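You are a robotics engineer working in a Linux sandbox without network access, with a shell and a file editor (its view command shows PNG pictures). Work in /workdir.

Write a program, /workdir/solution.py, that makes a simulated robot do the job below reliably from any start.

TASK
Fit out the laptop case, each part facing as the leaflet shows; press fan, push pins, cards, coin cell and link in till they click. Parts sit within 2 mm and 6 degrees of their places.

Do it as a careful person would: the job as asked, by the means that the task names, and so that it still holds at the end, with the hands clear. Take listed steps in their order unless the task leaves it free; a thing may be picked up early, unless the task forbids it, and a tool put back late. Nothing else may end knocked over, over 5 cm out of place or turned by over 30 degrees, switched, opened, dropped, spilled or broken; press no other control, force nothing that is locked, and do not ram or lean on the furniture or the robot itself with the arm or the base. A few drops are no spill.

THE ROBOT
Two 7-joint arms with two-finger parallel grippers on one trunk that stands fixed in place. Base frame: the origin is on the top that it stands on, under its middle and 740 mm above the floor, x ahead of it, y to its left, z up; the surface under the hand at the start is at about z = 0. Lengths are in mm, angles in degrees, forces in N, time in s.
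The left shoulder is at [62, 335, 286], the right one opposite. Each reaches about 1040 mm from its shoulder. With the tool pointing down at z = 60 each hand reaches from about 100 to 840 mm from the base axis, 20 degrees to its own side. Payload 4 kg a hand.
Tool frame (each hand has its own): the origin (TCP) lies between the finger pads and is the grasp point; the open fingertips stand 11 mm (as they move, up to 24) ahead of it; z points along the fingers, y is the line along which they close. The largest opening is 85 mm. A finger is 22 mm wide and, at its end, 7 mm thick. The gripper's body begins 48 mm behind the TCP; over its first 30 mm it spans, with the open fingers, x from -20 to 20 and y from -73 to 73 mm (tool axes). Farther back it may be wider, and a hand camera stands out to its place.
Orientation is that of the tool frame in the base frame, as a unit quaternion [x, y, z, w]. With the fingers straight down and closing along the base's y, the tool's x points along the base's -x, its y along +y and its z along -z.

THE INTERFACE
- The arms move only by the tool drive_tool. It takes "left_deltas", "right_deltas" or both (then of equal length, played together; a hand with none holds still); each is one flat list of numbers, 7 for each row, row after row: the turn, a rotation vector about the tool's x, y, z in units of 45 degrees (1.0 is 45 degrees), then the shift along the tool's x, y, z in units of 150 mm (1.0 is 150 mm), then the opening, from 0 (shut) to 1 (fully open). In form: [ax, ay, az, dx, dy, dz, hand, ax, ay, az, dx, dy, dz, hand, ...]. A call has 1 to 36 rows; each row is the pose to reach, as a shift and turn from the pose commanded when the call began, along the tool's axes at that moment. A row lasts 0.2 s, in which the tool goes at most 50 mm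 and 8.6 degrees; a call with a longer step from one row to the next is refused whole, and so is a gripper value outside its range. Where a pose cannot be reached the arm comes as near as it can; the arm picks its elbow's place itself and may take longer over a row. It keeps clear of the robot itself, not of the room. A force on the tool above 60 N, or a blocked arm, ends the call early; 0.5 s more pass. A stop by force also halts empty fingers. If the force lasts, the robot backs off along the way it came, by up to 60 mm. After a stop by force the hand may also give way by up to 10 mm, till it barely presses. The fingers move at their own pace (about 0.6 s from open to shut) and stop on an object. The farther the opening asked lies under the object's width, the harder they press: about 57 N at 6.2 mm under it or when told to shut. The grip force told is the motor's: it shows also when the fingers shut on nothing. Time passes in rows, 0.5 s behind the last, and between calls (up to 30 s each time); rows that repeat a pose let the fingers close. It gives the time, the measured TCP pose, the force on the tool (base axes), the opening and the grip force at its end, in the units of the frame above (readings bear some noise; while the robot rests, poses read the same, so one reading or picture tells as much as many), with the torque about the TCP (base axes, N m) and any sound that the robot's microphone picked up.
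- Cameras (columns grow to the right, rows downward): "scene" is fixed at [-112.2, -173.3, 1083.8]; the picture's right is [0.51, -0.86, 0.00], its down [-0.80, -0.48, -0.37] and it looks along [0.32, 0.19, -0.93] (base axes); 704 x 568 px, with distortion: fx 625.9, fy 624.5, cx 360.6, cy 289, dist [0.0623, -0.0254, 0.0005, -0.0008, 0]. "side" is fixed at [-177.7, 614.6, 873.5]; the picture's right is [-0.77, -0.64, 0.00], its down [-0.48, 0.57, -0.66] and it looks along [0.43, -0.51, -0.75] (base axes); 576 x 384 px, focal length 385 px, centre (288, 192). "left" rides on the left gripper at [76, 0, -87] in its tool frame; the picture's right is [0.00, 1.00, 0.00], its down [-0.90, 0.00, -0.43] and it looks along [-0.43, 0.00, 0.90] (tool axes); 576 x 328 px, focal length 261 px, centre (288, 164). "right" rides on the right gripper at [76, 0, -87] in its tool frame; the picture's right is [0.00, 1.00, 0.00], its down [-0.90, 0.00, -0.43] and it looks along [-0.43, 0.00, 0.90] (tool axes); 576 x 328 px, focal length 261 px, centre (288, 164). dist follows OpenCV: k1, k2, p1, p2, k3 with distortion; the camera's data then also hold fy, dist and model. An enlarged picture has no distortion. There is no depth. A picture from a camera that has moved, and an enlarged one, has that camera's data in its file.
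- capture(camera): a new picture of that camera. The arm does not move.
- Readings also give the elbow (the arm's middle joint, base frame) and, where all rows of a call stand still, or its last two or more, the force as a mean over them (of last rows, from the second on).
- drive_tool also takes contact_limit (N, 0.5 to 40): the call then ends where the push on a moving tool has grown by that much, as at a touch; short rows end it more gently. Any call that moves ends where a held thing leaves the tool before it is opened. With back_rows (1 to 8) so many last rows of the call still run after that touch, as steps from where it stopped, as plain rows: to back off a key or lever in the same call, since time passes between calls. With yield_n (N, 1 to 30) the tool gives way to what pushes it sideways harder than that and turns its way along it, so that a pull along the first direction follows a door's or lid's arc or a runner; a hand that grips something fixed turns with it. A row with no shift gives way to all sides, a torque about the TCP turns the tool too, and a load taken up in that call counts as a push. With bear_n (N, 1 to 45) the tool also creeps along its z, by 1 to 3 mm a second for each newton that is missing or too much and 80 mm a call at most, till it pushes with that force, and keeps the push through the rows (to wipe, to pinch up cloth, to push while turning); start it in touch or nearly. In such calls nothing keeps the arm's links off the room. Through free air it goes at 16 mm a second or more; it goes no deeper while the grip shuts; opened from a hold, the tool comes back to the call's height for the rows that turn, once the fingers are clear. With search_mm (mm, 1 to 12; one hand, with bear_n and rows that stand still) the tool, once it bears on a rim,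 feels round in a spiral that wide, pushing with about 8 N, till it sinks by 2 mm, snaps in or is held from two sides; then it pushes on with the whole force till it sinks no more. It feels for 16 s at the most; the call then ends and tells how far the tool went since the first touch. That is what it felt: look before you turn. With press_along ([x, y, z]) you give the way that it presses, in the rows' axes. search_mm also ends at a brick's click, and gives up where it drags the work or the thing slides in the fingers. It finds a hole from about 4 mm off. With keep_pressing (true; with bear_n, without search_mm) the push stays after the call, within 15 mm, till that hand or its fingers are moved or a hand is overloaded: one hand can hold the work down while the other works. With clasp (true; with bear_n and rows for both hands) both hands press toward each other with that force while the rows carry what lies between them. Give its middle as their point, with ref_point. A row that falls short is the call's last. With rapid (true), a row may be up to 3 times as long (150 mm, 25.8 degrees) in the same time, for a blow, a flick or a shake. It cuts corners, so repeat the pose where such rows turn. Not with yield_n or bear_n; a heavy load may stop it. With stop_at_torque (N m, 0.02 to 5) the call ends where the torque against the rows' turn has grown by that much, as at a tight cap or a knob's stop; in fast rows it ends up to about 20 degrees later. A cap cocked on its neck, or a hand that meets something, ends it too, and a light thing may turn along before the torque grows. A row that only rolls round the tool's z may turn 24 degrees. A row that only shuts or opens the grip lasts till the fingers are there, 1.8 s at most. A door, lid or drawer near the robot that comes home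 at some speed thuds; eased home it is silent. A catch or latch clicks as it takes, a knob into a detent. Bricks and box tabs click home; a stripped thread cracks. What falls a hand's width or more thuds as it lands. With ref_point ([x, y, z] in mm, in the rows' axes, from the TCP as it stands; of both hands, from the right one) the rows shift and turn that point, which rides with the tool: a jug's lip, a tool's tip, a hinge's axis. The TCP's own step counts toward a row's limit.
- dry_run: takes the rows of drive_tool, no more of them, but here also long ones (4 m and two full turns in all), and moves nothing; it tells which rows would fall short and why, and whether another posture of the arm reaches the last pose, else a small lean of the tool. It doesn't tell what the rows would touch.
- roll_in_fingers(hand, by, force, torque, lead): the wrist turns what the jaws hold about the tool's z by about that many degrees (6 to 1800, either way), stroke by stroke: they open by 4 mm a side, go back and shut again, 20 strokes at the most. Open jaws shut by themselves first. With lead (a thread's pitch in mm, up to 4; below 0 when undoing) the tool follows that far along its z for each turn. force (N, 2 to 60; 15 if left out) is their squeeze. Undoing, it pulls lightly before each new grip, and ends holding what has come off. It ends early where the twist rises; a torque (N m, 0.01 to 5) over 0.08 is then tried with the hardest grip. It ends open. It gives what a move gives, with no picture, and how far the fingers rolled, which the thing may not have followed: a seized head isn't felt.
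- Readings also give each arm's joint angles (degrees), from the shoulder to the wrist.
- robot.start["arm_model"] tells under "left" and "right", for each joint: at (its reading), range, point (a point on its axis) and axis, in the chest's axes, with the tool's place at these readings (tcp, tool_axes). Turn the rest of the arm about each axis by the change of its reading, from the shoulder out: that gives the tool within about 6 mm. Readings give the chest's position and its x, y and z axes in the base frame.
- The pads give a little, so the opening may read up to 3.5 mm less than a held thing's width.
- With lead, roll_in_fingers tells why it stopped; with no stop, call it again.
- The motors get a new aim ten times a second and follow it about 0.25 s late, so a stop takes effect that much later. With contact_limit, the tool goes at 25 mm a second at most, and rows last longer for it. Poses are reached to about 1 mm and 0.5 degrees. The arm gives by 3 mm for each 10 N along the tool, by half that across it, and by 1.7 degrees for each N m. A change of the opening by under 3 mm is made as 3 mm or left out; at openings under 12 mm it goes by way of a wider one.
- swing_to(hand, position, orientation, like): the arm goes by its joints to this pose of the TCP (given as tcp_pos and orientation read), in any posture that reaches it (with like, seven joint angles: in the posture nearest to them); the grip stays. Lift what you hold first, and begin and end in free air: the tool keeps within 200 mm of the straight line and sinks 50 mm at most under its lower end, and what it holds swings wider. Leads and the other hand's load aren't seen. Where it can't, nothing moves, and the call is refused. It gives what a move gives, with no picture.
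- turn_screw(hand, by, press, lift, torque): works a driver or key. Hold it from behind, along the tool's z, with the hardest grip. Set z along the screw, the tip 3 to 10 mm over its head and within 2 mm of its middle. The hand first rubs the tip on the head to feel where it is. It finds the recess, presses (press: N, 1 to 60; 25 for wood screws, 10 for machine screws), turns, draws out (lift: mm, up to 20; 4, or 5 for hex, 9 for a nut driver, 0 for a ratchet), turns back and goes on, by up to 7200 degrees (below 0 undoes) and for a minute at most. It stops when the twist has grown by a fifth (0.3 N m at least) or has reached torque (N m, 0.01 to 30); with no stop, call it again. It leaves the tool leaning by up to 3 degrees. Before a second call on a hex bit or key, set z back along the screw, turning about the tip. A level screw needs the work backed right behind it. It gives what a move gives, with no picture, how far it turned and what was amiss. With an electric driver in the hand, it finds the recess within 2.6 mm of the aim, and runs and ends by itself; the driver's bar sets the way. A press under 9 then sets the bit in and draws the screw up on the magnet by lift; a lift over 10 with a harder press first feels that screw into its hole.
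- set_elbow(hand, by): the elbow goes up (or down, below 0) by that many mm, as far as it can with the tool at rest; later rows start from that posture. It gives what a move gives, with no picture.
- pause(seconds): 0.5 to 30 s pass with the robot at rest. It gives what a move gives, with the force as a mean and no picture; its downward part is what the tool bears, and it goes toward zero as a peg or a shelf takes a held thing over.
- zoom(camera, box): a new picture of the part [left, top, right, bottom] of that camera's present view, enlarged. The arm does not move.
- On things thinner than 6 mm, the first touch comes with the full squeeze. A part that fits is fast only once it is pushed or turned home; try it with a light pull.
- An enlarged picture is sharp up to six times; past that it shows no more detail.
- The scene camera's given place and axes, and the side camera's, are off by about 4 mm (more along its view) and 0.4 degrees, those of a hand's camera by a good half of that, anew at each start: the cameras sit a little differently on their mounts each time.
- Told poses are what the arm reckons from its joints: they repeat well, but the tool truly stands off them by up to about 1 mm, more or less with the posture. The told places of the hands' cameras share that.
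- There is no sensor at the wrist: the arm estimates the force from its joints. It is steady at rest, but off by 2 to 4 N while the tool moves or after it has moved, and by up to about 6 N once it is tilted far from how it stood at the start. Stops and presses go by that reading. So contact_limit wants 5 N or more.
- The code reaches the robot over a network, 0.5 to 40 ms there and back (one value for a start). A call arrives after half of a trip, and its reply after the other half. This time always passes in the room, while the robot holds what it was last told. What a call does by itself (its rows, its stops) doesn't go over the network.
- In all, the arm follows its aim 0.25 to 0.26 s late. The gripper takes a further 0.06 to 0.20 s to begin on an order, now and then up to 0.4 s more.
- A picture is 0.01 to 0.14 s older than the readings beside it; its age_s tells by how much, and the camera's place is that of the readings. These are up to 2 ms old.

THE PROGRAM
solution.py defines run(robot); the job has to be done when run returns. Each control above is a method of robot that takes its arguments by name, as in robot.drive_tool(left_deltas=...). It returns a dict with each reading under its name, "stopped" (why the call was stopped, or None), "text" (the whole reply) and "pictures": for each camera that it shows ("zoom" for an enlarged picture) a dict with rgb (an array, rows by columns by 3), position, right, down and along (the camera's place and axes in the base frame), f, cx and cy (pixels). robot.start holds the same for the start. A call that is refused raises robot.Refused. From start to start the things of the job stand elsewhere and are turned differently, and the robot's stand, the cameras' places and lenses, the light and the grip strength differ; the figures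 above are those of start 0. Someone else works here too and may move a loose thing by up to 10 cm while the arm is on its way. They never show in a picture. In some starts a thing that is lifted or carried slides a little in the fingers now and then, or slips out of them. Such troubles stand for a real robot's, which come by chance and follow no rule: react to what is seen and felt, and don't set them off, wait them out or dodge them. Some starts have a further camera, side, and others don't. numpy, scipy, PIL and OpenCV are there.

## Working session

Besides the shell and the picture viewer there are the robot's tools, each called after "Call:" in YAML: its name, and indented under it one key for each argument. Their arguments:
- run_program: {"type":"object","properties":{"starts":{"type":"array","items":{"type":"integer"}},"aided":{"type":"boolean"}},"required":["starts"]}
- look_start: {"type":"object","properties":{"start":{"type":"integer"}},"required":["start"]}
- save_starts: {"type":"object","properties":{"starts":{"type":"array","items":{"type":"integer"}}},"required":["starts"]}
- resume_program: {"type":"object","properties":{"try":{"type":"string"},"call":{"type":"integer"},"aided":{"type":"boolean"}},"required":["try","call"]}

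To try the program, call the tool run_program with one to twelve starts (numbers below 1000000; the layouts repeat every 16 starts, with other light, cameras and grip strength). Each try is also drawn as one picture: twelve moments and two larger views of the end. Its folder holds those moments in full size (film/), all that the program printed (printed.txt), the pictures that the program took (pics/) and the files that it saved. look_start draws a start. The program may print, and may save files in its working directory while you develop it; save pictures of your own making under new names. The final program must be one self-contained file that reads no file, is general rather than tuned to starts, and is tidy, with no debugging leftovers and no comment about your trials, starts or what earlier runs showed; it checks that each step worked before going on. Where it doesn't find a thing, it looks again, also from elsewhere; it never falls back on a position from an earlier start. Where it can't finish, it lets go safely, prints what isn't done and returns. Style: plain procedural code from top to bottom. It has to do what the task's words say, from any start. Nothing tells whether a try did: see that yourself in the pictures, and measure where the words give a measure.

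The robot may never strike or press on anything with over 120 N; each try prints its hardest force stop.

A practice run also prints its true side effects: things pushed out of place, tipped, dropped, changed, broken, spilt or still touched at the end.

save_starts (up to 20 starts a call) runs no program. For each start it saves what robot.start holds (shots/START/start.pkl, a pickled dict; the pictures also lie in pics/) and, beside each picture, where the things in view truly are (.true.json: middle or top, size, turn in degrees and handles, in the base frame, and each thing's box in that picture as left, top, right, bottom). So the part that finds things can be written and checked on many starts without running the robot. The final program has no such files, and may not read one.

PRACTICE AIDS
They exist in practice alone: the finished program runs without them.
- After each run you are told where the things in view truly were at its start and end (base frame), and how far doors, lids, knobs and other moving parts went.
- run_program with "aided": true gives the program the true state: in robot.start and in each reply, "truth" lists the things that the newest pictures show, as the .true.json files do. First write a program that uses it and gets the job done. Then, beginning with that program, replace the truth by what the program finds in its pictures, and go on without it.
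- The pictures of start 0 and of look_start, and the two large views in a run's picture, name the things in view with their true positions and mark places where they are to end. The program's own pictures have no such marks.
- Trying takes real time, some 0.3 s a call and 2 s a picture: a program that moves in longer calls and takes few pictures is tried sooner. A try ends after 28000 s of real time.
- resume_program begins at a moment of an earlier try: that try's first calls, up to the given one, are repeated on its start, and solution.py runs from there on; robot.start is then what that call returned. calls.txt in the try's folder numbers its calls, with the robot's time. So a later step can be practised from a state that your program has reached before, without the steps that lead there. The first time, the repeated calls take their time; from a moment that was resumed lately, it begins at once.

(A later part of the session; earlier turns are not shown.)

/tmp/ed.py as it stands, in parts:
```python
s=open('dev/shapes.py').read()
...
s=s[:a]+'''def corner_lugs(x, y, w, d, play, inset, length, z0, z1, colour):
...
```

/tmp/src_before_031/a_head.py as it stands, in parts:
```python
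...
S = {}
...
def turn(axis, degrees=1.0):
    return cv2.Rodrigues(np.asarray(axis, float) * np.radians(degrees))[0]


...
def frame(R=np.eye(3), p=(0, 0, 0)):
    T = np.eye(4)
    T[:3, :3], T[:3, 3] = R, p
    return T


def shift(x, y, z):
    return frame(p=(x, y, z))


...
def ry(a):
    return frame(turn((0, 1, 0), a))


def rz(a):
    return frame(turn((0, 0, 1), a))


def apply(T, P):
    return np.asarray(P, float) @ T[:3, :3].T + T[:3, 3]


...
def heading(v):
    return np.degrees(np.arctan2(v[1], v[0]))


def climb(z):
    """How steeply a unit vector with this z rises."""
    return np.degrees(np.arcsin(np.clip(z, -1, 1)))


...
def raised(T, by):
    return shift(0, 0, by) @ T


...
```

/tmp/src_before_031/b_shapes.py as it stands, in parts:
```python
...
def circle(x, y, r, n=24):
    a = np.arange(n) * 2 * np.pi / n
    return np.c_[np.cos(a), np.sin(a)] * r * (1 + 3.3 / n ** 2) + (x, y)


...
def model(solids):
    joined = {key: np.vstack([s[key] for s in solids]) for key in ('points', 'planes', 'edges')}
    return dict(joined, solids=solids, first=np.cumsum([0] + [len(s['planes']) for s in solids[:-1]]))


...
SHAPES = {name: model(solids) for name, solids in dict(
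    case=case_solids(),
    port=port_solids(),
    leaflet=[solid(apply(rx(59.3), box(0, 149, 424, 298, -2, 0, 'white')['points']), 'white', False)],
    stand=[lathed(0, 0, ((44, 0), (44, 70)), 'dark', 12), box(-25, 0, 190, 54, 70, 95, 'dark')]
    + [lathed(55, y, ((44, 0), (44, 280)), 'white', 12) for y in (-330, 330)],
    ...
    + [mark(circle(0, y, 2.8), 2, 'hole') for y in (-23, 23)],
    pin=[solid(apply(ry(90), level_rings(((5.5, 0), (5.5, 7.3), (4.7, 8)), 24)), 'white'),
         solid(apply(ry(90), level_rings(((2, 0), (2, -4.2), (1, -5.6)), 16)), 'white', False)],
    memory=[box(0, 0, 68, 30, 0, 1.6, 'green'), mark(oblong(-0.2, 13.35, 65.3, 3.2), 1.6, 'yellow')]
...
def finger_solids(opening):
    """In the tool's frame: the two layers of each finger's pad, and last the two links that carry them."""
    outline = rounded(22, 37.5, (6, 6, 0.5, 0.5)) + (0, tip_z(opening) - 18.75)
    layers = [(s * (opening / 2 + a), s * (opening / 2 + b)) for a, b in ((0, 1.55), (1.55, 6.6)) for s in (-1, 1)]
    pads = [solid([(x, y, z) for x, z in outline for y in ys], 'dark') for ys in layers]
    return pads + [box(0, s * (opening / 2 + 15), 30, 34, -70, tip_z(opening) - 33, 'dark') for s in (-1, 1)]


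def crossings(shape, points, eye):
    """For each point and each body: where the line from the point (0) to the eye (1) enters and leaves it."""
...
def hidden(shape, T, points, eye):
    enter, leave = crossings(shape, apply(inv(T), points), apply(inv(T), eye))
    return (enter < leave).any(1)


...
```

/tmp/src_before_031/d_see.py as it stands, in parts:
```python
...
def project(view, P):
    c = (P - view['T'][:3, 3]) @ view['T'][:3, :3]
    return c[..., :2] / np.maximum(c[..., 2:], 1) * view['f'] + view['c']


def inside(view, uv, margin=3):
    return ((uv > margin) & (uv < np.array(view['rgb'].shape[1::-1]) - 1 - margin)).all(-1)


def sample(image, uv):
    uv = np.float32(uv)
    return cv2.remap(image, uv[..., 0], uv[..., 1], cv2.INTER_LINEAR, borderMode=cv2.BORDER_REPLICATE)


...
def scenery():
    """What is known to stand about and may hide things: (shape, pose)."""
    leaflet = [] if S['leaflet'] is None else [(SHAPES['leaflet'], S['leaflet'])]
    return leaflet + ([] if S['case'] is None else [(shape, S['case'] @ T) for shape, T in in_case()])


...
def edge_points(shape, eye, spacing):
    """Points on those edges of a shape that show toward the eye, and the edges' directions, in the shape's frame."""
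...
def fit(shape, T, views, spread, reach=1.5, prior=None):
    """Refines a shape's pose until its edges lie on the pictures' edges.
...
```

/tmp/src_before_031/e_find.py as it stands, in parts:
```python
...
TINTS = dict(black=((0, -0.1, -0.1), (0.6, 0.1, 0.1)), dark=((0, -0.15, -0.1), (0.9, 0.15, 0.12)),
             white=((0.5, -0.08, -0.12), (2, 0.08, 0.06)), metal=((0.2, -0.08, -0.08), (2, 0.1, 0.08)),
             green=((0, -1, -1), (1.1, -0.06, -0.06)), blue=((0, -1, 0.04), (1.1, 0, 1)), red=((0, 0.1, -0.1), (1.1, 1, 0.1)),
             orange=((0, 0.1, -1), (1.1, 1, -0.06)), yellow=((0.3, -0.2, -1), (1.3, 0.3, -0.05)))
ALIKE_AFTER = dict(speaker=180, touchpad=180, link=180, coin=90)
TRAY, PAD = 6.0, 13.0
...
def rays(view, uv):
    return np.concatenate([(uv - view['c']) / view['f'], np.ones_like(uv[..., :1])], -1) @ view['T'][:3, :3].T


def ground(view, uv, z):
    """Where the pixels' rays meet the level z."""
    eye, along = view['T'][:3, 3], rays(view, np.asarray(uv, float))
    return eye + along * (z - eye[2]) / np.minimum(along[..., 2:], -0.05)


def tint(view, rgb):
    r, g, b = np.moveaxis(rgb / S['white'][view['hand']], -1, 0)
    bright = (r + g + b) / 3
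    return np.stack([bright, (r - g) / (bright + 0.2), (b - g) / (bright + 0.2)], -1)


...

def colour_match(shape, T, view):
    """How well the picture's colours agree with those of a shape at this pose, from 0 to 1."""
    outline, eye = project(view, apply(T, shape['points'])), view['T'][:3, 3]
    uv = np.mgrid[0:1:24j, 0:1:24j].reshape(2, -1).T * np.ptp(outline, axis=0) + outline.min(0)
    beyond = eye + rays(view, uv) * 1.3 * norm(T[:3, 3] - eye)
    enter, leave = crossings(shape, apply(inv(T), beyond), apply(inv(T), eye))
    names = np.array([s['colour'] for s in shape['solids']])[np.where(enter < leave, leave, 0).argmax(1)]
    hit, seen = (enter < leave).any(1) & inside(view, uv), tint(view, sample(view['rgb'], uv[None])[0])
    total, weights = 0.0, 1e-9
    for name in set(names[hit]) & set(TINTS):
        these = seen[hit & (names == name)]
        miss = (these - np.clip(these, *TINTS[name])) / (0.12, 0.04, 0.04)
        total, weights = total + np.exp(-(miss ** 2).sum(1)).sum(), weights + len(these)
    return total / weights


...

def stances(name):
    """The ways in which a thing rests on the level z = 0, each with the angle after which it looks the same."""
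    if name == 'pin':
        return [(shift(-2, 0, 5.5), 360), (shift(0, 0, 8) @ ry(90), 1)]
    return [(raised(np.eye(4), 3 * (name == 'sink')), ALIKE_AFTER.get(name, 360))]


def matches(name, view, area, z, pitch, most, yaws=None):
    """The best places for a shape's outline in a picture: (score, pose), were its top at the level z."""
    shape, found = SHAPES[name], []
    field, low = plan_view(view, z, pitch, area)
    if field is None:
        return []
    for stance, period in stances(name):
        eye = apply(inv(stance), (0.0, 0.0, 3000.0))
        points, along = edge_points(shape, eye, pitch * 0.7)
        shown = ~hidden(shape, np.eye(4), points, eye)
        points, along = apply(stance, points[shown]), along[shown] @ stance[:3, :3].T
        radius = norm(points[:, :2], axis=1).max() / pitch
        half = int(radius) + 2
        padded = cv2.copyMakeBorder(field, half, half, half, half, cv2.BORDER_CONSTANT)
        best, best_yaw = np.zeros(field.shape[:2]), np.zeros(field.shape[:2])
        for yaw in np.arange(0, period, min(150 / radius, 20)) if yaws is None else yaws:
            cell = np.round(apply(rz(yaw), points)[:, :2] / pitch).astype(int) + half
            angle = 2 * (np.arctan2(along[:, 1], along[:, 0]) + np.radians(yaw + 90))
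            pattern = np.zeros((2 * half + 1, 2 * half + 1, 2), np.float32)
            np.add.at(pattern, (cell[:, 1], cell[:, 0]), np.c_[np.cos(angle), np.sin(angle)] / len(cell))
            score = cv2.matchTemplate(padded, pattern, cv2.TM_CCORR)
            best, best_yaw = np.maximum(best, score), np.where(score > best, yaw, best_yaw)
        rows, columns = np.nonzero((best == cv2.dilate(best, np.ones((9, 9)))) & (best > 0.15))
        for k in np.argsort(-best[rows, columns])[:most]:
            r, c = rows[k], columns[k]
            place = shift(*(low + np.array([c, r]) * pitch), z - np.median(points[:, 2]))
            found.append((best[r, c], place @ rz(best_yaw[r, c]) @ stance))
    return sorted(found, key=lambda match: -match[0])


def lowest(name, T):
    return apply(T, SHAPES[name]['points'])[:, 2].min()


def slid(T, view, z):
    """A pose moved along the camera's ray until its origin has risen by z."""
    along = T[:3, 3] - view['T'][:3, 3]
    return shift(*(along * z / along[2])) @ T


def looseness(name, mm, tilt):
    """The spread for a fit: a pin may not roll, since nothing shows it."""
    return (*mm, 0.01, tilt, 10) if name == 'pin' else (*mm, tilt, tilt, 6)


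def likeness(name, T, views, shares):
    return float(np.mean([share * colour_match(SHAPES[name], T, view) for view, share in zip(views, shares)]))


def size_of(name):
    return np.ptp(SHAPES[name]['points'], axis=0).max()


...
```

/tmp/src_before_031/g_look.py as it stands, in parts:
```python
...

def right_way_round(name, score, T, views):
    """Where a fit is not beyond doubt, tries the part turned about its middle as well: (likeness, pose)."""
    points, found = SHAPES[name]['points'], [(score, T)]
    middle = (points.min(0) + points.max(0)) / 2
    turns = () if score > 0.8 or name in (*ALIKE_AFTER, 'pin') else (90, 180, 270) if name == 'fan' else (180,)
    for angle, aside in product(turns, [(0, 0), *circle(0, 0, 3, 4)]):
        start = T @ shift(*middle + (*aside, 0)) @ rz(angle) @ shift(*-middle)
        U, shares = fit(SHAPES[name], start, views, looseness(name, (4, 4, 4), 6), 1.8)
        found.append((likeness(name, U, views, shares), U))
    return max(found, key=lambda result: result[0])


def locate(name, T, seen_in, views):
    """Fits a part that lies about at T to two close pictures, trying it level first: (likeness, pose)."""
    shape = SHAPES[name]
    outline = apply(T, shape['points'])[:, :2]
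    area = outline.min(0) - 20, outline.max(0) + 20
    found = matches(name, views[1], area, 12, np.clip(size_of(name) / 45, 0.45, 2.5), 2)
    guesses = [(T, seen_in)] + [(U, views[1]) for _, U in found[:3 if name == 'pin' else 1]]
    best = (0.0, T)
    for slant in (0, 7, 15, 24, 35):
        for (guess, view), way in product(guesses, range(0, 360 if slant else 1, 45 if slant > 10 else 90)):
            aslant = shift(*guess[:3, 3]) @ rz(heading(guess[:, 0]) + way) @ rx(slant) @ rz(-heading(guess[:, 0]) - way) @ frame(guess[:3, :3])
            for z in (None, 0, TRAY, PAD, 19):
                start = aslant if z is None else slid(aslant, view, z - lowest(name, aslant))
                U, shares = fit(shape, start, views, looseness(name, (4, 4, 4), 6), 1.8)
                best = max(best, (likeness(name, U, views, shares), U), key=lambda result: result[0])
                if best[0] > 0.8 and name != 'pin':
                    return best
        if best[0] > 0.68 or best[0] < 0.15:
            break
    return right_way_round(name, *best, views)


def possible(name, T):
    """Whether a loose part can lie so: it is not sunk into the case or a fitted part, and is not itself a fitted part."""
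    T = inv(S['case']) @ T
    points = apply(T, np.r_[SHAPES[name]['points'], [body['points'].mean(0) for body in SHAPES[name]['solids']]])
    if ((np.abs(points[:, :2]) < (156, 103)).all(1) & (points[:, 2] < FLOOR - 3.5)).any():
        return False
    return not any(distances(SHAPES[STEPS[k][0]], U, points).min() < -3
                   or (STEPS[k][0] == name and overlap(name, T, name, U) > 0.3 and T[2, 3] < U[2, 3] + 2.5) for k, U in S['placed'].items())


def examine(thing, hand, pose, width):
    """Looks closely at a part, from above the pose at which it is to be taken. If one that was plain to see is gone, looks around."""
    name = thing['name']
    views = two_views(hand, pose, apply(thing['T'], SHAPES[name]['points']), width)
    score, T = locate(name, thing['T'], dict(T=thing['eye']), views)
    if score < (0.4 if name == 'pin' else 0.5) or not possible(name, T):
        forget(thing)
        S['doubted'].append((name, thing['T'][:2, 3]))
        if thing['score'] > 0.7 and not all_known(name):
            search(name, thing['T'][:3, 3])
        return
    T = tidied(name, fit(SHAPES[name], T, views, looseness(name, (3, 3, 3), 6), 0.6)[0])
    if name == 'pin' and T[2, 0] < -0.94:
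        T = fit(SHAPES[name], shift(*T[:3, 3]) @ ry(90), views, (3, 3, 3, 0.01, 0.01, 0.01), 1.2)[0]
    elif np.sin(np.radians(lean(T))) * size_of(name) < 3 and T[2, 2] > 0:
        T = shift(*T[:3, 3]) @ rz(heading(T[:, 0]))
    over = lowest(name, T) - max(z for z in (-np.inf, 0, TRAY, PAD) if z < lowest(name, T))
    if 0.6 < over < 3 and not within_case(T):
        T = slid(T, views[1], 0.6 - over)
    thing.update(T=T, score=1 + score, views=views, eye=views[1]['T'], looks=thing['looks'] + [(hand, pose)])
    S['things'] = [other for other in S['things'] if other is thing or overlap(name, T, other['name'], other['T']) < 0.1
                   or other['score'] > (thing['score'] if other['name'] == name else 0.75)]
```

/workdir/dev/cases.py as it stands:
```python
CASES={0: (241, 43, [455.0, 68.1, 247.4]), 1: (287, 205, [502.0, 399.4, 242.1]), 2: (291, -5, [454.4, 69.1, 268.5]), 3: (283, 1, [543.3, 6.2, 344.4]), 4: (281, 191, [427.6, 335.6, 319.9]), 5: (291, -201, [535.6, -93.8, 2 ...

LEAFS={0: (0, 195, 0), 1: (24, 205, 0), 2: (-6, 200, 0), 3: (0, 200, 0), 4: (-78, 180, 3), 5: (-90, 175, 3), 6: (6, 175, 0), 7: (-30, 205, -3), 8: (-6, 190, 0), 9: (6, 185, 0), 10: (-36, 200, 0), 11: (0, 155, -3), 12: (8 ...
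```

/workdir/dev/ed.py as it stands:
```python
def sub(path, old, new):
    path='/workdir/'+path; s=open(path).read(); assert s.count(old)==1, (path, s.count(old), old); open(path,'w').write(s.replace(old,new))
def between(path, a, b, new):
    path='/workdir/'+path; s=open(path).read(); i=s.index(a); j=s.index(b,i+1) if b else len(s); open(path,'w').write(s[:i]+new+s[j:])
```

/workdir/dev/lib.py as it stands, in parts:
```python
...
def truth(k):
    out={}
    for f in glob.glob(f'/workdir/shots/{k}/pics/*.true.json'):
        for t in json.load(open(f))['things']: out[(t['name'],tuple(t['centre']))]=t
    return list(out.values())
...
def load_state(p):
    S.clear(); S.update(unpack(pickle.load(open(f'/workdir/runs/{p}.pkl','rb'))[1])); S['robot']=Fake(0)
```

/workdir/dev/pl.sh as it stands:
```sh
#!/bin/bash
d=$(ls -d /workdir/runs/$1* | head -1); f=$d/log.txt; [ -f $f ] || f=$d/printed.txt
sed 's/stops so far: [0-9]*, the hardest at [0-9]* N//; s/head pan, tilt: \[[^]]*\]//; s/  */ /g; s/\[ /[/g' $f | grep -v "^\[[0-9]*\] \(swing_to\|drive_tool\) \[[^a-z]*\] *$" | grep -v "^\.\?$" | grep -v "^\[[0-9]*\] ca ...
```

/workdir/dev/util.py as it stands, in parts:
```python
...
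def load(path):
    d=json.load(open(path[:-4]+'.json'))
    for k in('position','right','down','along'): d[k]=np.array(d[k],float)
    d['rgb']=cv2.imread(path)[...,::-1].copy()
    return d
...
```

```bash
cd /workdir; cat > /tmp/e.py <<'P'
exec(open('/workdir/dev/ed.py').read())
B,E,G='src/b_shapes.py','src/e_find.py','src/g_look.py'
sub(B,"((5.5, 0), (5.5, 7.3), (4.7, 8)), 24)), 'white'),","((5.5, 0), (5.5, 7.2), (4.7, 8)), 24)), 'metal'),")
sub(B,"(1, -5.6)), 16)), 'white', False)],","(1, -5.6)), 16)), 'metal', False)],")
between(E,"def colour_match(","def stances(",'''def shows(view, rgb, colour):
    """How well these pixels pass for a colour, from 0 to 1."""
    seen = tint(view, rgb)
    return np.exp(-(((seen - np.clip(seen, *TINTS[colour])) / (0.12, 0.04, 0.04)) ** 2).sum(-1))


def colour_match(shape, T, view):
    """How well the picture's colours agree with those of a shape at this pose, from 0 to 1."""
    outline, eye = project(view, apply(T, shape['points'])), view['T'][:3, 3]
    uv = np.mgrid[0:1:24j, 0:1:24j].reshape(2, -1).T * np.ptp(outline, axis=0) + outline.min(0)
    beyond = eye + rays(view, uv) * 1.3 * norm(T[:3, 3] - eye)
    enter, leave = crossings(shape, apply(inv(T), beyond), apply(inv(T), eye))
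    names = np.array([s['colour'] for s in shape['solids']])[np.where(enter < leave, leave, 0).argmax(1)]
    hit = (enter < leave).any(1) & inside(view, uv) & np.isin(names, list(TINTS))
    seen = sample(view['rgb'], uv[None])[0]
    return sum(shows(view, seen[hit & (names == name)], name).sum() for name in set(names[hit])) / max(hit.sum(), 1)


def edge_field(image, grain, weight=1.0):
    """The directions of an image's edges as doubled angles; strong edges all count the same."""
    gx, gy = (cv2.Sobel(image, cv2.CV_32F, *axis) / 8 for axis in ((1, 0), (0, 1)))
    field = np.stack([(gx * gx - gy * gy).mean(2), (2 * gx * gy).mean(2)], -1)
    return cv2.GaussianBlur(np.float32(field * (weight / (norm(field, axis=2) + (grain + 1.5) ** 2))[..., None]), (0, 0), 0.7)


def agreement(field, points, along):
    """For each cell of an edge field, how well it bears out edges at these points from there, with these directions."""
    cells, angle = np.round(points).astype(int), 2 * np.arctan2(along[:, 1], along[:, 0])
    half = np.abs(cells).max()
    pattern = np.zeros((2 * half + 1, 2 * half + 1, 2), np.float32)
    np.add.at(pattern, (cells[:, 1] + half, cells[:, 0] + half), -np.c_[np.cos(angle), np.sin(angle)] / len(cells))
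    return cv2.matchTemplate(cv2.copyMakeBorder(field, half, half, half, half, cv2.BORDER_CONSTANT), pattern, cv2.TM_CCORR)


def outline_of(name, T, eye, spacing):
    """The points on a part's edges that an eye sees with nothing in the way, and the edges' directions."""
    points, along = edge_points(SHAPES[name], apply(inv(T), eye), spacing)
    shown = ~hidden(SHAPES[name], T, apply(T, points), eye)
    return apply(T, points[shown]), along[shown] @ T[:3, :3].T


def plan_view(view, z, pitch, area):
    """The picture's edge field on the level z as seen from above, and the x and y of its first cell."""
    corners = ground(view, [(0, 0), (576, 0), (0, 328), (576, 328)], z)[:, :2]
    low, high = np.maximum(corners.min(0), area[0]), np.minimum(corners.max(0), area[1])
    if (high - low).min() < 8 * pitch:
        return None, low
    x, y = np.meshgrid(np.arange(low[0], high[0], pitch), np.arange(low[1], high[1], pitch))
    uv = project(view, np.stack([x, y, np.full_like(x, z)], -1))
    blur = max(0.4 * pitch * view['f'] / (view['T'][2, 3] - z), 0.3)
    top = sample(cv2.GaussianBlur(view['rgb'], (0, 0), blur), uv)
    return edge_field(top, view['grain'], inside(view, uv) * sample(view['changed'], uv)), low


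''')
between(E,"    shape, found = SHAPES[name], []\n    field, low","        rows, columns = np.nonzero",'''    field, low = plan_view(view, z, pitch, area)
    found = []
    for stance, period in stances(name) if field is not None else []:
        points, along = outline_of(name, stance, np.array([0, 0, 3000.0]), pitch * 0.7)
        radius = norm(points[:, :2], axis=1).max() / pitch
        best, best_yaw = np.zeros(field.shape[:2]), np.zeros(field.shape[:2])
        for yaw in np.arange(0, period, min(150 / radius, 20)) if yaws is None else yaws:
            score = agreement(field, apply(rz(yaw), points)[:, :2] / pitch, apply(rz(yaw), along))
            best, best_yaw = np.maximum(best, score), np.where(score > best, yaw, best_yaw)
''')
sub(E,"def lowest(name, T):",'''def pin_matches(middle, views):
    """The best poses for a pin near a point: every way that it may point is tried at every place around, in all pictures."""
    places = np.mgrid[-16:17, -16:17, 3:32].reshape(3, -1).T + middle * (1, 1, 0)
    turns = [rz(yaw) @ ry(slant) for slant in (0, -30, 30) for yaw in range(0, 360, 20)] + [ry(90), ry(-90)]
    turns, scores = [R @ shift(-4, 0, 0) for R in turns], 0
    for view in views:
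        eye = view['T'][:3, 3]
        pitch = 0.5 * view['f'] / norm(middle - eye)
        small = cv2.resize(cv2.GaussianBlur(view['rgb'], (0, 0), 0.3 * pitch), None, fx=1 / pitch, fy=1 / pitch)
        field, pale = edge_field(small, view['grain']), cv2.GaussianBlur(np.float32(shows(view, small, 'metal')), (0, 0), 4)
        uv, maps = (project(view, places)[None] + 0.5) / pitch - 0.5, []
        for points, along in (outline_of('pin', shift(*middle) @ R, eye, 0.4) for R in turns):
            at = project(view, points)
            maps.append(pale * agreement(field, (at - project(view, middle)) / pitch, project(view, points + 0.1 * along) - at))
        scores = scores + np.vstack([sample(one, uv) for one in maps])
    return [shift(*places[scores[k].argmax()]) @ turns[k] for k in np.argsort(-scores.max(1))[:12]]


def lowest(name, T):''')
between(G,"def locate(","def possible(",'''def best_fit(name, starts, views, reach):
    """The likeliest of a part's fits from these starts, which end at the first that is beyond doubt: (likeness, pose)."""
    best = (0.0, np.eye(4))
    for start in starts:
        T, shares = fit(SHAPES[name], start, views, looseness(name, (4, 4, 4), 6), reach)
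        best = max(best, (likeness(name, T, views, shares), T), key=lambda result: result[0])
        if best[0] > (0.95 if name == 'pin' else 0.8):
            break
    return best


def right_way_round(name, score, T, views):
    """Where a fit is not beyond doubt, tries the part turned about its middle as well: (likeness, pose)."""
    points = SHAPES[name]['points']
    middle = (points.min(0) + points.max(0)) / 2
    turns = () if score > 0.8 or name in (*ALIKE_AFTER, 'pin') else (90, 180, 270) if name == 'fan' else (180,)
    starts = [T @ shift(*middle + (*aside, 0)) @ rz(angle) @ shift(*-middle) for angle in turns for aside in [(0, 0), *circle(0, 0, 3, 4)]]
    return max((score, T), best_fit(name, starts, views, 1.8), key=lambda result: result[0])


def locate(name, T, seen_in, views):
    """Fits a part that lies about at T to two close pictures, trying it level first: (likeness, pose)."""
    def starts(slant):
        for (guess, view), way in product(guesses, range(0, 360 if slant else 1, 45 if slant > 10 else 90)):
            axis = apply(rz(heading(guess[:, 0]) + way), (1, 0, 0))
            aslant = frame(turn(axis, slant) @ guess[:3, :3], guess[:3, 3])
            yield from [aslant] + [slid(aslant, view, z - lowest(name, aslant)) for z in (0, TRAY, PAD, 19)]

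    if name == 'pin':
        return best_fit(name, pin_matches(T[:3, 3], views), views, 1.2)
    outline = apply(T, SHAPES[name]['points'])[:, :2]
    found = matches(name, views[1], (outline.min(0) - 20, outline.max(0) + 20), 12, np.clip(size_of(name) / 45, 0.45, 2.5), 1)
    guesses, best = [(T, seen_in)] + [(U, views[1]) for _, U in found], (0.0, T)
    for slant in (0, 7, 15, 24, 35):
        best = max(best, best_fit(name, starts(slant), views, 1.8), key=lambda result: result[0])
        if best[0] > 0.68 or best[0] < 0.15:
            break
    return right_way_round(name, *best, views)


''')
between(G,"def right_way_round(name, score, T, views):\n    \"\"\"Where a fit is not beyond doubt, tries the part turned about its middle as well: (likeness, pose).\"\"\"\n    points, found","def best_fit(","")
sub(G,'''    """Whether a loose part can lie so: it is not sunk into the case or a fitted part, and is not itself a fitted part."""
''','''    """Whether a loose part can lie so: it is not sunk into the case or another part, and is not itself a fitted part."""
    if name == 'pin':
        core = raised(T, -2.2) @ (4, 0, 0, 1)
        others = [(SHAPES[thing['name']], thing['T']) for thing in S['things'] if thing['name'] != name and thing['score'] > 0.6]
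        return not any(hidden(shape, pose, core[None, :3], core[:3] + (0, 0, 40))[0] for shape, pose in scenery() + others)
''')
P
python3 /tmp/e.py; cat > dev/p2.py <<'P'
exec(open('/workdir/dev/lib.py').read())
D=pickle.load(open('/workdir/dev/pins.pkl','rb'))
def prep(r):
    S['white']=r['white']; vs=[]
    for v in r['views']:
        v=dict(v,rgb=np.float32(v['rgb']),blockers=[(SHAPES[n] if n!='fingers' else model(finger_solids(v['opening'])),T) for n,T in v['blockers']]); vs.append(v)
    return vs
TH={}
def things(run):
    if run not in TH:
        f=f'/workdir/runs/{run}/state_9.pkl'
        TH[run]=[dict(name=t['name'],T=t['T'],score=t['score']) for t in pickle.load(open(f,'rb'))[1]['things']] if os.path.exists(f) else []
    return TH[run]
if __name__=='__main__':
  ids=[int(x) for x in sys.argv[1].split(',')] if len(sys.argv)>1 else range(len(D))
  for i in ids:
    r=D[i]; vs=prep(r); t=r['true']; T0=r['r'][1]
    real=t is not None and norm(t[:2]-T0[:2,3])<25
    t0=time.time()
    sc,T=locate('pin',r['T'],None,vs)
    S['things']=things(r['run']); scenery=lambda: vs[0]['blockers'][1:]
    ok=possible('pin',T)
    ang=np.degrees(np.arccos(np.clip(T[:3,0]@T0[:3,0],-1,1))); d=norm((T-T0)[:3,3])
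    if len(sys.argv)>1 or (real and (sc<.75 or not ok or d>1.5 or ang>8)) or (not real and ok and sc>.35):
        print(i,'REAL' if real else 'fake','%.2f -> %.2f'%(r['r'][0],sc),ok,T[:3,3].round(),round(heading(T[:,0])),round(climb(T[2,0])),'d%.1f a%.0f'%(d,ang),t if real else '','%.1fs'%(time.time()-t0),flush=True)
P
python3 dev/p2.py
```

```text
2 REAL 0.56 -> 0.89 True [ 389. -429.    7.] -128 -1 d3.5 a90 [ 387 -429    6  -39   90] 1.1s
16 fake 0.37 -> 0.37 True [226. 238.  30.] -80 -9 d26.7 a100  0.9s
73 REAL 0.47 -> 0.80 True [ 297. -301.   13.] -174 -1 d3.6 a4 [ 296 -303   12  -84   90] 1.0s
93 REAL 0.60 -> 0.88 True [ 173. -646.   13.] -80 0 d4.5 a8 [ 173 -648   12 -171   90] 0.9s
95 fake 0.26 -> 0.36 True [368. 179.   4.] 173 3 d20.8 a92  1.0s
100 REAL 0.88 -> 0.54 True [ 174. -651.   10.] 158 82 d5.5 a94 [ 173 -648   12 -171   90] 1.0s
110 REAL 0.37 -> 0.61 True [ 268. -525.    7.] -57 2 d5.4 a93 [ 271 -531    6  -57   90] 0.9s
116 fake 0.59 -> 0.61 True [ 289. -289.   24.] -180 -1 d17.1 a37  0.9s
127 fake 0.58 -> 0.63 True [ 372. -106.   22.] 1 20 d11.2 a88  0.9s
129 fake 0.56 -> 0.63 True [375. 137.  22.] -90 -3 d10.4 a2  0.9s
143 REAL 0.37 -> 0.91 True [ 229. -290.   12.] 15 -1 d4.7 a102 [ 231 -289   12  -75   90] 0.7s
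162 fake 0.65 -> 0.59 True [ 295. -163.   28.] 87 0 d11.6 a94  0.8s
163 fake 0.60 -> 0.66 True [ 296. -160.   24.] 179 -4 d2.5 a3  0.9s
174 REAL 0.90 -> 0.88 True [ 340. -303.   15.] -22 -90 d0.2 a8 [ 341 -304   13   81  180] 0.9s
```

```bash
cd /workdir; cat > dev/p4.py <<'P'
import sys; A=sys.argv[1:]; sys.argv=sys.argv[:1]; __name__='x'
exec(open('/workdir/dev/p2.py').read())
ids=[int(x) for x in A[0].split(',')]
for i in ids:
    r=D[i]; vs=prep(r); t=r['true']; T0=r['r'][1]; real=t is not None and norm(t[:2]-T0[:2,3])<25
    S['things']=things(r['run']); scenery=lambda: vs[0]['blockers'][1:]
    res=[]
    for U in [r['T']]+pin_matches(r['T'][:3,3],vs):
        T,s=fit(SHAPES['pin'],U,vs,looseness('pin',(4,4,4),6),1.2)
        each=[fit(SHAPES['pin'],U,[v],looseness('pin',(1,1,1),6),1.2) for v in vs]
        l2=np.mean([likeness('pin',W,[v],sh) for (W,sh),v in zip(each,vs)])
        res.append((likeness('pin',T,vs,s),l2,s,[colour_match(SHAPES['pin'],T,v) for v in vs],T,possible('pin',T)))
    print(i,'REAL' if real else 'fake',t if real else '')
    for a,b,s,c,T,ok in sorted(res,key=lambda x:-x[0])[:3]: print('   %.2f %.2f'%(a,b),s,np.round(c,2),T[:3,3].round(),round(heading(T[:,0])),round(climb(T[2,0])),ok)
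P
python3 dev/p4.py 100,110,116,127,129,163,13
```

```text
100 REAL [ 173 -648   12 -171   90]
   0.68 0.69 [0.95 0.41] [1. 1.] [ 173. -646.   11.] -80 1 True
   0.54 0.56 [0.51 0.56] [1. 1.] [ 174. -651.   10.] 158 82 True
   0.51 0.59 [0.6  0.42] [1. 1.] [ 172. -646.   11.] -81 0 True
110 REAL [ 271 -531    6  -57   90]
   0.61 0.70 [0.81 0.48] [0.99 0.89] [ 268. -525.    7.] -57 2 True
   0.56 0.97 [0.68 0.47] [0.99 0.95] [ 272. -532.    6.] 123 -4 True
   0.55 0.51 [0.63 0.54] [0.97 0.91] [ 271. -530.    8.] -142 -85 True
116 fake 
   0.61 0.66 [0.69 0.59] [0.98 0.93] [ 289. -289.   24.] -180 -1 True
   0.59 0.65 [0.62 0.64] [0.98 0.89] [ 289. -275.   17.] -175 11 False
   0.58 0.67 [0.56 0.62] [1.   0.98] [ 290. -275.   17.] -179 -31 False
127 fake 
   0.63 0.56 [0.64 0.61] [1. 1.] [ 372. -106.   22.] 1 20 True
   0.51 0.54 [0.5  0.52] [1. 1.] [ 372. -121.   23.] 93 -8 True
   0.50 0.58 [0.49 0.51] [1. 1.] [ 372. -105.   22.] -99 24 True
129 fake 
   0.63 0.61 [0.69 0.6 ] [1.   0.96] [375. 137.  22.] -90 -3 True
   0.61 0.61 [0.58 0.64] [1. 1.] [373. 124.  16.] 1 -11 False
   0.58 0.57 [0.47 0.72] [0.99 0.96] [376. 109.  18.] 0 -3 False
163 fake 
   0.66 0.64 [0.81 0.57] [0.99 0.92] [ 296. -160.   24.] 179 -4 True
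   0.62 0.58 [0.59 0.68] [1.   0.96] [ 301. -163.   13.] 141 27 False
   0.60 0.62 [0.68 0.57] [1.   0.93] [ 298. -160.   19.] 179 -2 False
13 REAL [131 -19   6  90  90]
   0.94 0.94 [0.98 0.94] [0.98 0.98] [129. -19.   7.] 0 0 True
   0.94 0.94 [0.98 0.94] [0.98 0.98] [129. -19.   7.] 0 0 True
   0.65 0.69 [0.68 0.75] [0.88 0.93] [137. -19.   7.] -180 -1 True
```

```bash
cd /workdir; cat > /tmp/e.py <<'P'
exec(open('/workdir/dev/ed.py').read())
B,E,G='src/b_shapes.py','src/e_find.py','src/g_look.py'
sub(G,"        if best[0] > (0.95 if name == 'pin' else 0.8):","        if best[0] > 0.8:")
sub(G,'''    if name == 'pin':
        return best_fit(name, pin_matches(T[:3, 3], views), views, 1.2)
''','')
sub(G,"def locate(name, T, seen_in, views):",'''def locate_pin(T, views):
    """Fits a pin that lies near T to two close pictures, to each by itself, since they may differ by a millimetre: (likeness, pose)."""
    found = []
    for start in [T] + pin_matches(T[:3, 3], views):
        fits = [fit(SHAPES['pin'], start, [view], looseness('pin', (1, 1, 1), 6), 1.2) for view in views]
        found.append((np.mean([likeness('pin', U, [view], shares) for (U, shares), view in zip(fits, views)]), fits[-1][0]))
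    score, T = max(found, key=lambda result: result[0])
    return score, fit(SHAPES['pin'], T, views, looseness('pin', (2, 2, 2), 4), 1.2)[0]


def locate(name, T, seen_in, views):''')
sub(G,"    outline = apply(T, SHAPES[name]['points'])[:, :2]\n    found = matches","    if name == 'pin':\n        return locate_pin(T, views)\n    outline = apply(T, SHAPES[name]['points'])[:, :2]\n    found = matches")
sub(G,"def possible(name, T):","def possible(name, T, score):")
sub(G,'''and is not itself a fitted part."""''','''and is not itself a fitted part.
    Bits of other things pass for a pin, so one that lies over any of them has to be beyond doubt."""''')
sub(G,"core = raised(T, -2.2) @ (4, 0, 0, 1)","core = apply(T, [(4, 0, 0)]) - (0, 0, 2.2 if score > 0.75 else 25)")
sub(G,"hidden(shape, pose, core[None, :3], core[:3] + (0, 0, 40))[0]","hidden(shape, pose, core, core[0] + (0, 0, 60))[0]")
sub(G,"if score < (0.4 if name == 'pin' else 0.5) or not possible(name, T):","if score < 0.5 or not possible(name, T, score):")
sub('dev/p2.py',"possible('pin',T)","possible('pin',T,sc)")
P
python3 /tmp/e.py; python3 dev/p2.py
```

```text
2 REAL 0.56 -> 0.93 True [ 389. -429.    7.] -128 -1 d3.5 a90 [ 387 -429    6  -39   90] 1.0s
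22 REAL 0.76 -> 0.69 True [ 320. -193.   12.] -63 0 d0.7 a0 [ 321 -194   12 -153   90] 1.0s
73 REAL 0.47 -> 0.81 True [ 297. -301.   13.] -174 -1 d3.6 a4 [ 296 -303   12  -84   90] 1.0s
93 REAL 0.60 -> 0.67 True [ 173. -646.   13.] -80 0 d4.6 a8 [ 173 -648   12 -171   90] 0.9s
94 fake 0.34 -> 0.46 True [379. 280.   6.] 78 -2 d11.1 a4  0.9s
95 fake 0.26 -> 0.45 True [368. 179.   4.] 172 10 d20.5 a91  0.9s
99 REAL 0.87 -> 0.78 True [ 174. -646.   12.] -81 0 d1.7 a3 [ 173 -648   12 -171   90] 0.9s
100 REAL 0.88 -> 0.69 True [ 173. -646.   13.] -80 -1 d0.0 a1 [ 173 -648   12 -171   90] 1.0s
110 REAL 0.37 -> 0.97 True [ 272. -532.    6.] 123 7 d6.3 a95 [ 271 -531    6  -57   90] 0.9s
143 REAL 0.37 -> 0.89 True [ 229. -290.   12.] 15 -1 d4.7 a102 [ 231 -289   12  -75   90] 1.0s
167 fake 0.15 -> 0.37 True [189. 387.   3.] 86 8 d10.7 a117  1.0s
```

```bash
cd /workdir; for s in 33 39; do bash dev/pl.sh 030_start$s 210 | grep -A1 -B0 "======\|CHECK" | grep "======\|CHECK\|lower" | sed 's/TRUE.*//' | tr '\n' ' ' | sed 's/\[[0-9]*\] ======/\n/g' | sed -n '6p;8p;12,18p' | cut -c1-230; done; grep -n "held thing left" runs/030_start28/calls.txt runs/030_start28/log.txt | head; sed -n '215,232p' runs/030_start28/calls.txt | cut -c1-150; grep STATE runs/030_start28/log.txt
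```

```text
 4 port [418] CHECK 41 [0.21 0.19 0.78] [0.75 0.81]  
 6 fan [535] CHECK 55 [0.67 1.45 0.64] [0.83 0.93]  [541] lower short 0.09 lat [-0.19 -0.59] F [0.4, 0.2, 1.0] False 
 10 memory [923] CHECK 90 [0.35 0.96 0.16] [0.97 0.92]  [929] lower short 0.06 lat [0.03 0.39] F [0.8, 0.2, 1.3] False 
 11 memory [1050] CHECK 100 [0.48 1.58 0.59] [0.97 0.93]  [1055] lower short 0.63 lat [0.11 0.51] F [-1.0, 0.2, 1.2] False 
 12 coin [1127] CHECK 109 [0.39 0.78 0.71] [0.95 0.97]  [1132] lower short 2.02 lat [0.45 0.77] F [-1.0, 0.0, 3.2] False 
 13 storage [1202] CHECK 116 [0.33 1.46 0.31] [0.97 0.9 ]  [1208] lower short 0.96 lat [0.43 0.77] F [-0.2, 3.1, 3.4] False 
 14 link [1291] CHECK 125 [0.38 2.24 1.59] [0.84 0.93]  [1297] lower short 1.16 lat [-0.35 -0.26] F [-0.2, -0.4, 4.4] False 
 15 radio [1352] CHECK 132 [0.85 1.14 0.27] [0.79 0.85]  [1357] lower short -0.03 lat [0.41 -0.17] F [0.6, -0.6, 2.6] False 
 16 battery [1430] CHECK 139 [0.88 0.02 0.91] [0.9 0.75]  
 4 port [548] CHECK 54 [0.55 0.33 0.82] [0.79 0.8 ]  
 6 fan [628] CHECK 68 [0.71 1.83 1.28] [0.91 0.91]  [634] lower short 0.4 lat [0.81 -0.54] F [-1.7, 2.2, 1.5] False 
 10 memory [1059] CHECK 106 [0.58 0.8 0.25] [0.96 0.95]  [1064] lower short -0.12 lat [0.2 0.25] F [-0.4, 0.1, 1.8] False 
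 11 memory [1124] CHECK 113 [0.45 1.39 1.1 ] [0.92 0.89]  [1129] lower short 0.16 lat [0.21 0.32] F [-2.9, 1.8, 2.2] False 
 12 coin [1231] CHECK 122 [0.4 1.13 0.83] [0.95 0.91]  [1236] lower short 0.71 lat [0.22 -0. ] F [-2.8, 1.8, 3.4] False 
 13 storage [1295] CHECK 129 [0.48 1.94 0.5 ] [1. 0.87]  [1300] lower short 0.26 lat [0.26 -0.37] F [0.9, 0.0, 2.0] False 
 14 link [1352] CHECK 136 [0.35 2.22 1.03] [0.9 0.92]  [1358] lower short 1.56 lat [0.13 -0.34] F [-0.6, 0.0, 4.1] False 
 15 radio [1420] CHECK 145 [0.51 0.34 2.6 ] [0.84 0.83]  [1425] lower short 0.32 lat [-0.16 -0.07] F [-2.9, 2.0, 2.1] False 
 16 battery [1480] CHECK 152 [0.74 0.01 0.28] [0.97 0.95]  
runs/030_start28/log.txt:77:[406] swing_to  [326.05 -39.5   57.56] [-0.7, 1.0, -1.0] stopped (right hand): the held thing left the tool; the commanded pose is now the measured one
215 386.4 s swing_to
216 389.0 s swing_to
217 391.6 s swing_to
218 393.1 s drive_tool
219 393.1 s zoom
220 394.5 s drive_tool
221 394.5 s zoom
222 396.3 s drive_tool
223 398.2 s drive_tool
224 400.1 s drive_tool
225 401.4 s drive_tool
226 402.4 s drive_tool
227 405.6 s swing_to
228 408.1 s swing_to
229 410.7 s swing_to
230 413.0 s swing_to
231 415.5 s swing_to
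232 417.8 s swing_to
[130] STATE 0 call 68
[218] STATE 1 call 104
[266] STATE 2 call 136
[303] STATE 3 call 165
[371] STATE 4 call 208
```

```bash
cd /workdir; for s in 33 39 45; do bash dev/pl.sh 030_start$s 260 | grep "======\| press " | tr '\n' ' ' | sed 's/\[[0-9]*\] ======/\n/g' | grep press | cut -c1-170; done
```

```text
 6 fan [547] press left True [0 -1 7]@[0. 0.1 -0. ] [0 0 15]@[0.1 0. -0.2] [1 -1 20]@[0.1 -0.3 -1. ]SNAP 
 8 pin [685] press right True [-1 0 6]@[0.1 0.2 1. ] [-1 -3 12]@[-0. 0.2 0.9] [-2 -4 15]@[-0. 0.3 0.8] [-2 -3 18]@[-0.2 -0.2 -0.2]SNAP 
 9 pin [868] press right True [0 0 7]@[0.1 0.2 1.2] [0 -1 11]@[0. 0.5 1.1] [-1 -2 14]@[0.1 0.4 1. ] [-1 -2 16]@[-0.2 0. 0. ]SNAP 
 10 memory [943] press left True [0 0 11]@[0.7 0.3 -0.5] [-1 0 32]@[0.8 -0.1 -0.9] [-1 -1 39]@[0.8 -0.2 -1. ] [-2 -1 41]@[0.3 -0. -1.7]SNAP 
 11 memory [1072] press right True [-2 -1 5]@[0.3 0.8 0.4] [-3 -5 30]@[0.3 0.6 -0.1] [-4 -4 33]@[0.4 0.6 -0.1] [-2 -3 34]@[0.4 0.3 -1. ]SNAP 
 12 coin [1140] press right True [-1 0 6]@[0.5 0.7 1.8] [-1 -2 10]@[0.4 0.8 1.7] [-2 -3 13]@[0.5 1. 1.5] [-2 -5 15]@[0.4 0.6 0.9]SNAP 
 13 storage [1216] press right True [0 2 7]@[0.5 1.1 0.9] [0 2 10]@[0.5 1.1 0.7] [-1 0 15]@[0.6 1.1 0.5] [-2 -2 17]@[0.5 0.8 -0.2]SNAP 
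 14 link [1305] press left True [-1 0 10]@[-0.1 -0.6 1. ] [-1 -1 15]@[0.3 -0.8 1. ] [-2 0 20]@[0.3 -0.9 0.9] [-1 -1 23]@[0.1 -0.6 -0.4]SNAP 
 15 radio [1364] press left True [0 0 8]@[0.5 -0.1 -0.2] [1 1 12]@[0.4 -0.1 -0.4] [0 2 16]@[0. -0.1 -1.2]SNAP 
 6 fan [648] press right True [-2 -1 9]@[1.1 -0.2 0.3] [-4 -3 25]@[1.1 -0.2 -0. ] [-3 -5 29]@[1.1 -0.2 -0.1] [-3 -3 31]@[0.8 -0.3 -0.9]SNAP 
 8 pin [828] press left True [1 0 6]@[0.1 -0.5 1.1] [-1 0 11]@[0.6 -0.2 1.1] [0 2 15]@[0.2 0.1 0.3]SNAP 
 9 pin [1007] press left True [1 1 7]@[-0.2 -0.2 0.9] [0 1 10]@[-0.3 0.2 0. ]SNAP 
 10 memory [1076] press left True [-1 1 6]@[0.6 -0.2 -0.3] [-4 3 26]@[0.7 -0.1 -0.8] [-4 2 30]@[0.7 -0.1 -0.9] [-4 3 35]@[0.3 0. -1.9]SNAP 
 11 memory [1143] press right True [-4 0 7]@[0.2 0.3 -0. ] [-6 -3 28]@[0.4 0.4 -0.5] [-5 -4 31]@[0.3 0.4 -0.6] [-5 -4 35]@[-0.3 -0.2 -1.6]SNAP 
 12 coin [1244] press right True [-3 2 6]@[0.4 0.5 0.5] [-3 1 11]@[0.3 0.9 0.1] [-3 0 15]@[0.3 1.1 -0.1] [-4 0 16]@[0.3 0.5 -0.9]SNAP 
 13 storage [1310] press left True [0 0 6]@[0.4 -0.6 0.1] [0 1 19]@[0.6 -0.5 -0.3] [-1 2 24]@[0.6 -0.5 -0.4] [-1 2 27]@[0.3 -0.3 -1.5]SNAP 
 14 link [1367] press left True [-1 0 10]@[0.3 -0.2 1.5] [-1 2 19]@[0.3 -0.3 1.3] [-2 3 26]@[0.4 -0.4 1.1] [-2 3 28]@[0.1 0.1 -0.1]SNAP 
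 15 radio [1435] press right True [-3 2 6]@[0. 0.2 0.1] [-4 0 17]@[0.3 0.3 -0.4] [-5 -1 21]@[0.4 0.3 -0.5] [-4 -3 25]@[-0.1 0. -1.5]SNAP 
 6 fan [532] press right True [-1 1 9]@[0. 0.1 0.2] [-2 0 14]@[0. 0.3 0.2] [-2 1 17]@[-0.2 0.1 -0.9]SNAP 
 8 pin [700] press right True [0 1 6]@[0.7 0.2 0.7] [0 1 11]@[0.5 0.4 0.8] [-1 1 14]@[-0.1 0.4 -0.3]SNAP 
 9 pin [790] press right True [-1 0 6]@[0.7 0.5 1. ] [-3 2 10]@[0.3 0.2 -0.2]SNAP 
 10 memory [857] press right True [0 0 10]@[0.5 0.1 -0.7] [-3 2 22]@[1.1 0.2 -0.9] [-3 0 29]@[1.1 0.3 -1. ] [-2 3 32]@[0.6 0.2 -2.2]SNAP 
 11 memory [918] press right True [0 1 8]@[0.3 0.4 -0.3] [0 0 19]@[0.3 0. -0.6] [-1 0 24]@[0.3 0.1 -0.7] [-1 1 30]@[0.1 0. -1.8]SNAP 
 12 coin [981] press right True [0 1 7]@[0.1 0.3 0.1] [-2 -1 10]@[0.3 0.5 -1.3]SNAP 
 13 storage [1048] press left True [-2 1 6]@[0.4 -0.2 -0.6] [-3 2 9]@[0.4 -0.2 -0.7] [-3 4 12]@[0.4 -0.1 -0.9] [-2 3 16]@[0.2 0.2 -1.6]SNAP 
 14 link [1129] press left True [-3 3 7]@[-0.2 -0.6 -0.1] [-3 4 16]@[-0.3 -0.6 -0.3] [-3 4 18]@[-0.2 -0.6 -0.3] [-3 6 20]@[-0.2 -0. -1.2]SNAP 
 15 radio [1202] press right True [0 1 8]@[0.5 -0.1 0.4] [0 2 21]@[0.7 -0.2 -0. ] [0 0 27]@[0.8 0. -0. ] [-2 1 30]@[0.5 -0.4 -1.3]SNAP 
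```

```bash
cd /workdir; python3 - <<'P'
exec(open('/workdir/dev/lib.py').read())
seen=set()
for t in truth(12)+truth(1):
    if t['name'] in seen: continue
    seen.add(t['name']); print({k:v for k,v in t.items() if k not in('box',)})
P
python3 - <<'P'
exec(open('/workdir/dev/lib.py').read())
load_state('030_start28/state_4')
v=S['views']
x,y=np.meshgrid(np.arange(-100,700,1.),np.arange(-560,760,1.),indexing='ij'); P=np.stack([x,y,0*x+6],-1)
best=np.full(x.shape,1e9); im=np.zeros(x.shape+(3,),np.float32)
for w in v:
    uv=project(w,P); d=norm(uv-(288,164),axis=-1)+1e9*~inside(w,uv,5); m=d<best; im[m]=sample(w['rgb'],uv)[m]; best=np.minimum(best,d)
cv2.imwrite('/tmp/a.png',im[::-1,::-1,::-1].clip(0,255).astype(np.uint8))
P
```

```text
{'name': 'blue touchpad board', 'centre': [401.0, -183.0, 15.0], 'size': [84.0, 40.0, 3.0], 'yaw': -86.0, 'tilt': 0, 'foot_top_z': [13.0, 16.0]}
{'name': 'long battery pack', 'centre': [433.0, 430.0, 16.0], 'size': [208.0, 54.0, 6.0], 'yaw': -90.0, 'tilt': 0, 'foot_top_z': [13.0, 19.0]}
{'name': 'laptop speaker', 'centre': [237.0, 522.0, 18.0], 'size': [22.0, 68.0, 9.0], 'yaw': -90.0, 'tilt': 0, 'foot_top_z': [13.0, 22.0]}
{'name': 'lid hinge', 'centre': [265.0, 372.0, 18.0], 'size': [40.0, 19.0, 9.0], 'yaw': -90.0, 'tilt': 0, 'foot_top_z': [13.0, 22.0]}
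{'name': 'copper heat sink', 'centre': [142.0, 599.0, 6.0], 'size': [108.0, 60.0, 12.0], 'yaw': -17.0, 'tilt': 6, 'foot_top_z': [-6.0, 18.0]}
{'name': 'green port board', 'centre': [388.0, -319.0, 17.0], 'size': [44.0, 84.0, 7.0], 'yaw': -86.0, 'tilt': 0, 'foot_top_z': [13.0, 20.0]}
{'name': 'cooling fan', 'centre': [345.0, 354.0, 18.0], 'size': [52.0, 52.0, 9.0], 'yaw': -90.0, 'tilt': 0, 'foot_top_z': [13.0, 22.0]}
{'name': 'push pin', 'centre': [439.0, -13.0, 6.0], 'size': [11.0, 11.0, 14.0], 'yaw': -32.0, 'tilt': 90, 'foot_top_z': [0.0, 11.0]}
{'name': 'green memory module', 'centre': [332.0, -180.0, 15.0], 'size': [68.0, 30.0, 4.0], 'yaw': -86.0, 'tilt': 0, 'foot_top_z': [13.0, 17.0]}
{'name': 'red storage card', 'centre': [207.0, -195.0, 15.0], 'size': [80.0, 22.0, 4.0], 'yaw': -86.0, 'tilt': 0, 'foot_top_z': [13.0, 17.0]}
{'name': 'coin cell', 'centre': [293.0, -340.0, 15.0], 'size': [20.0, 20.0, 3.0], 'yaw': -86.0, 'tilt': 0, 'foot_top_z': [13.0, 16.0]}
{'name': 'radio card', 'centre': [289.0, -278.0, 15.0], 'size': [22.0, 30.0, 4.0], 'yaw': -86.0, 'tilt': 0, 'foot_top_z': [13.0, 17.0]}
```

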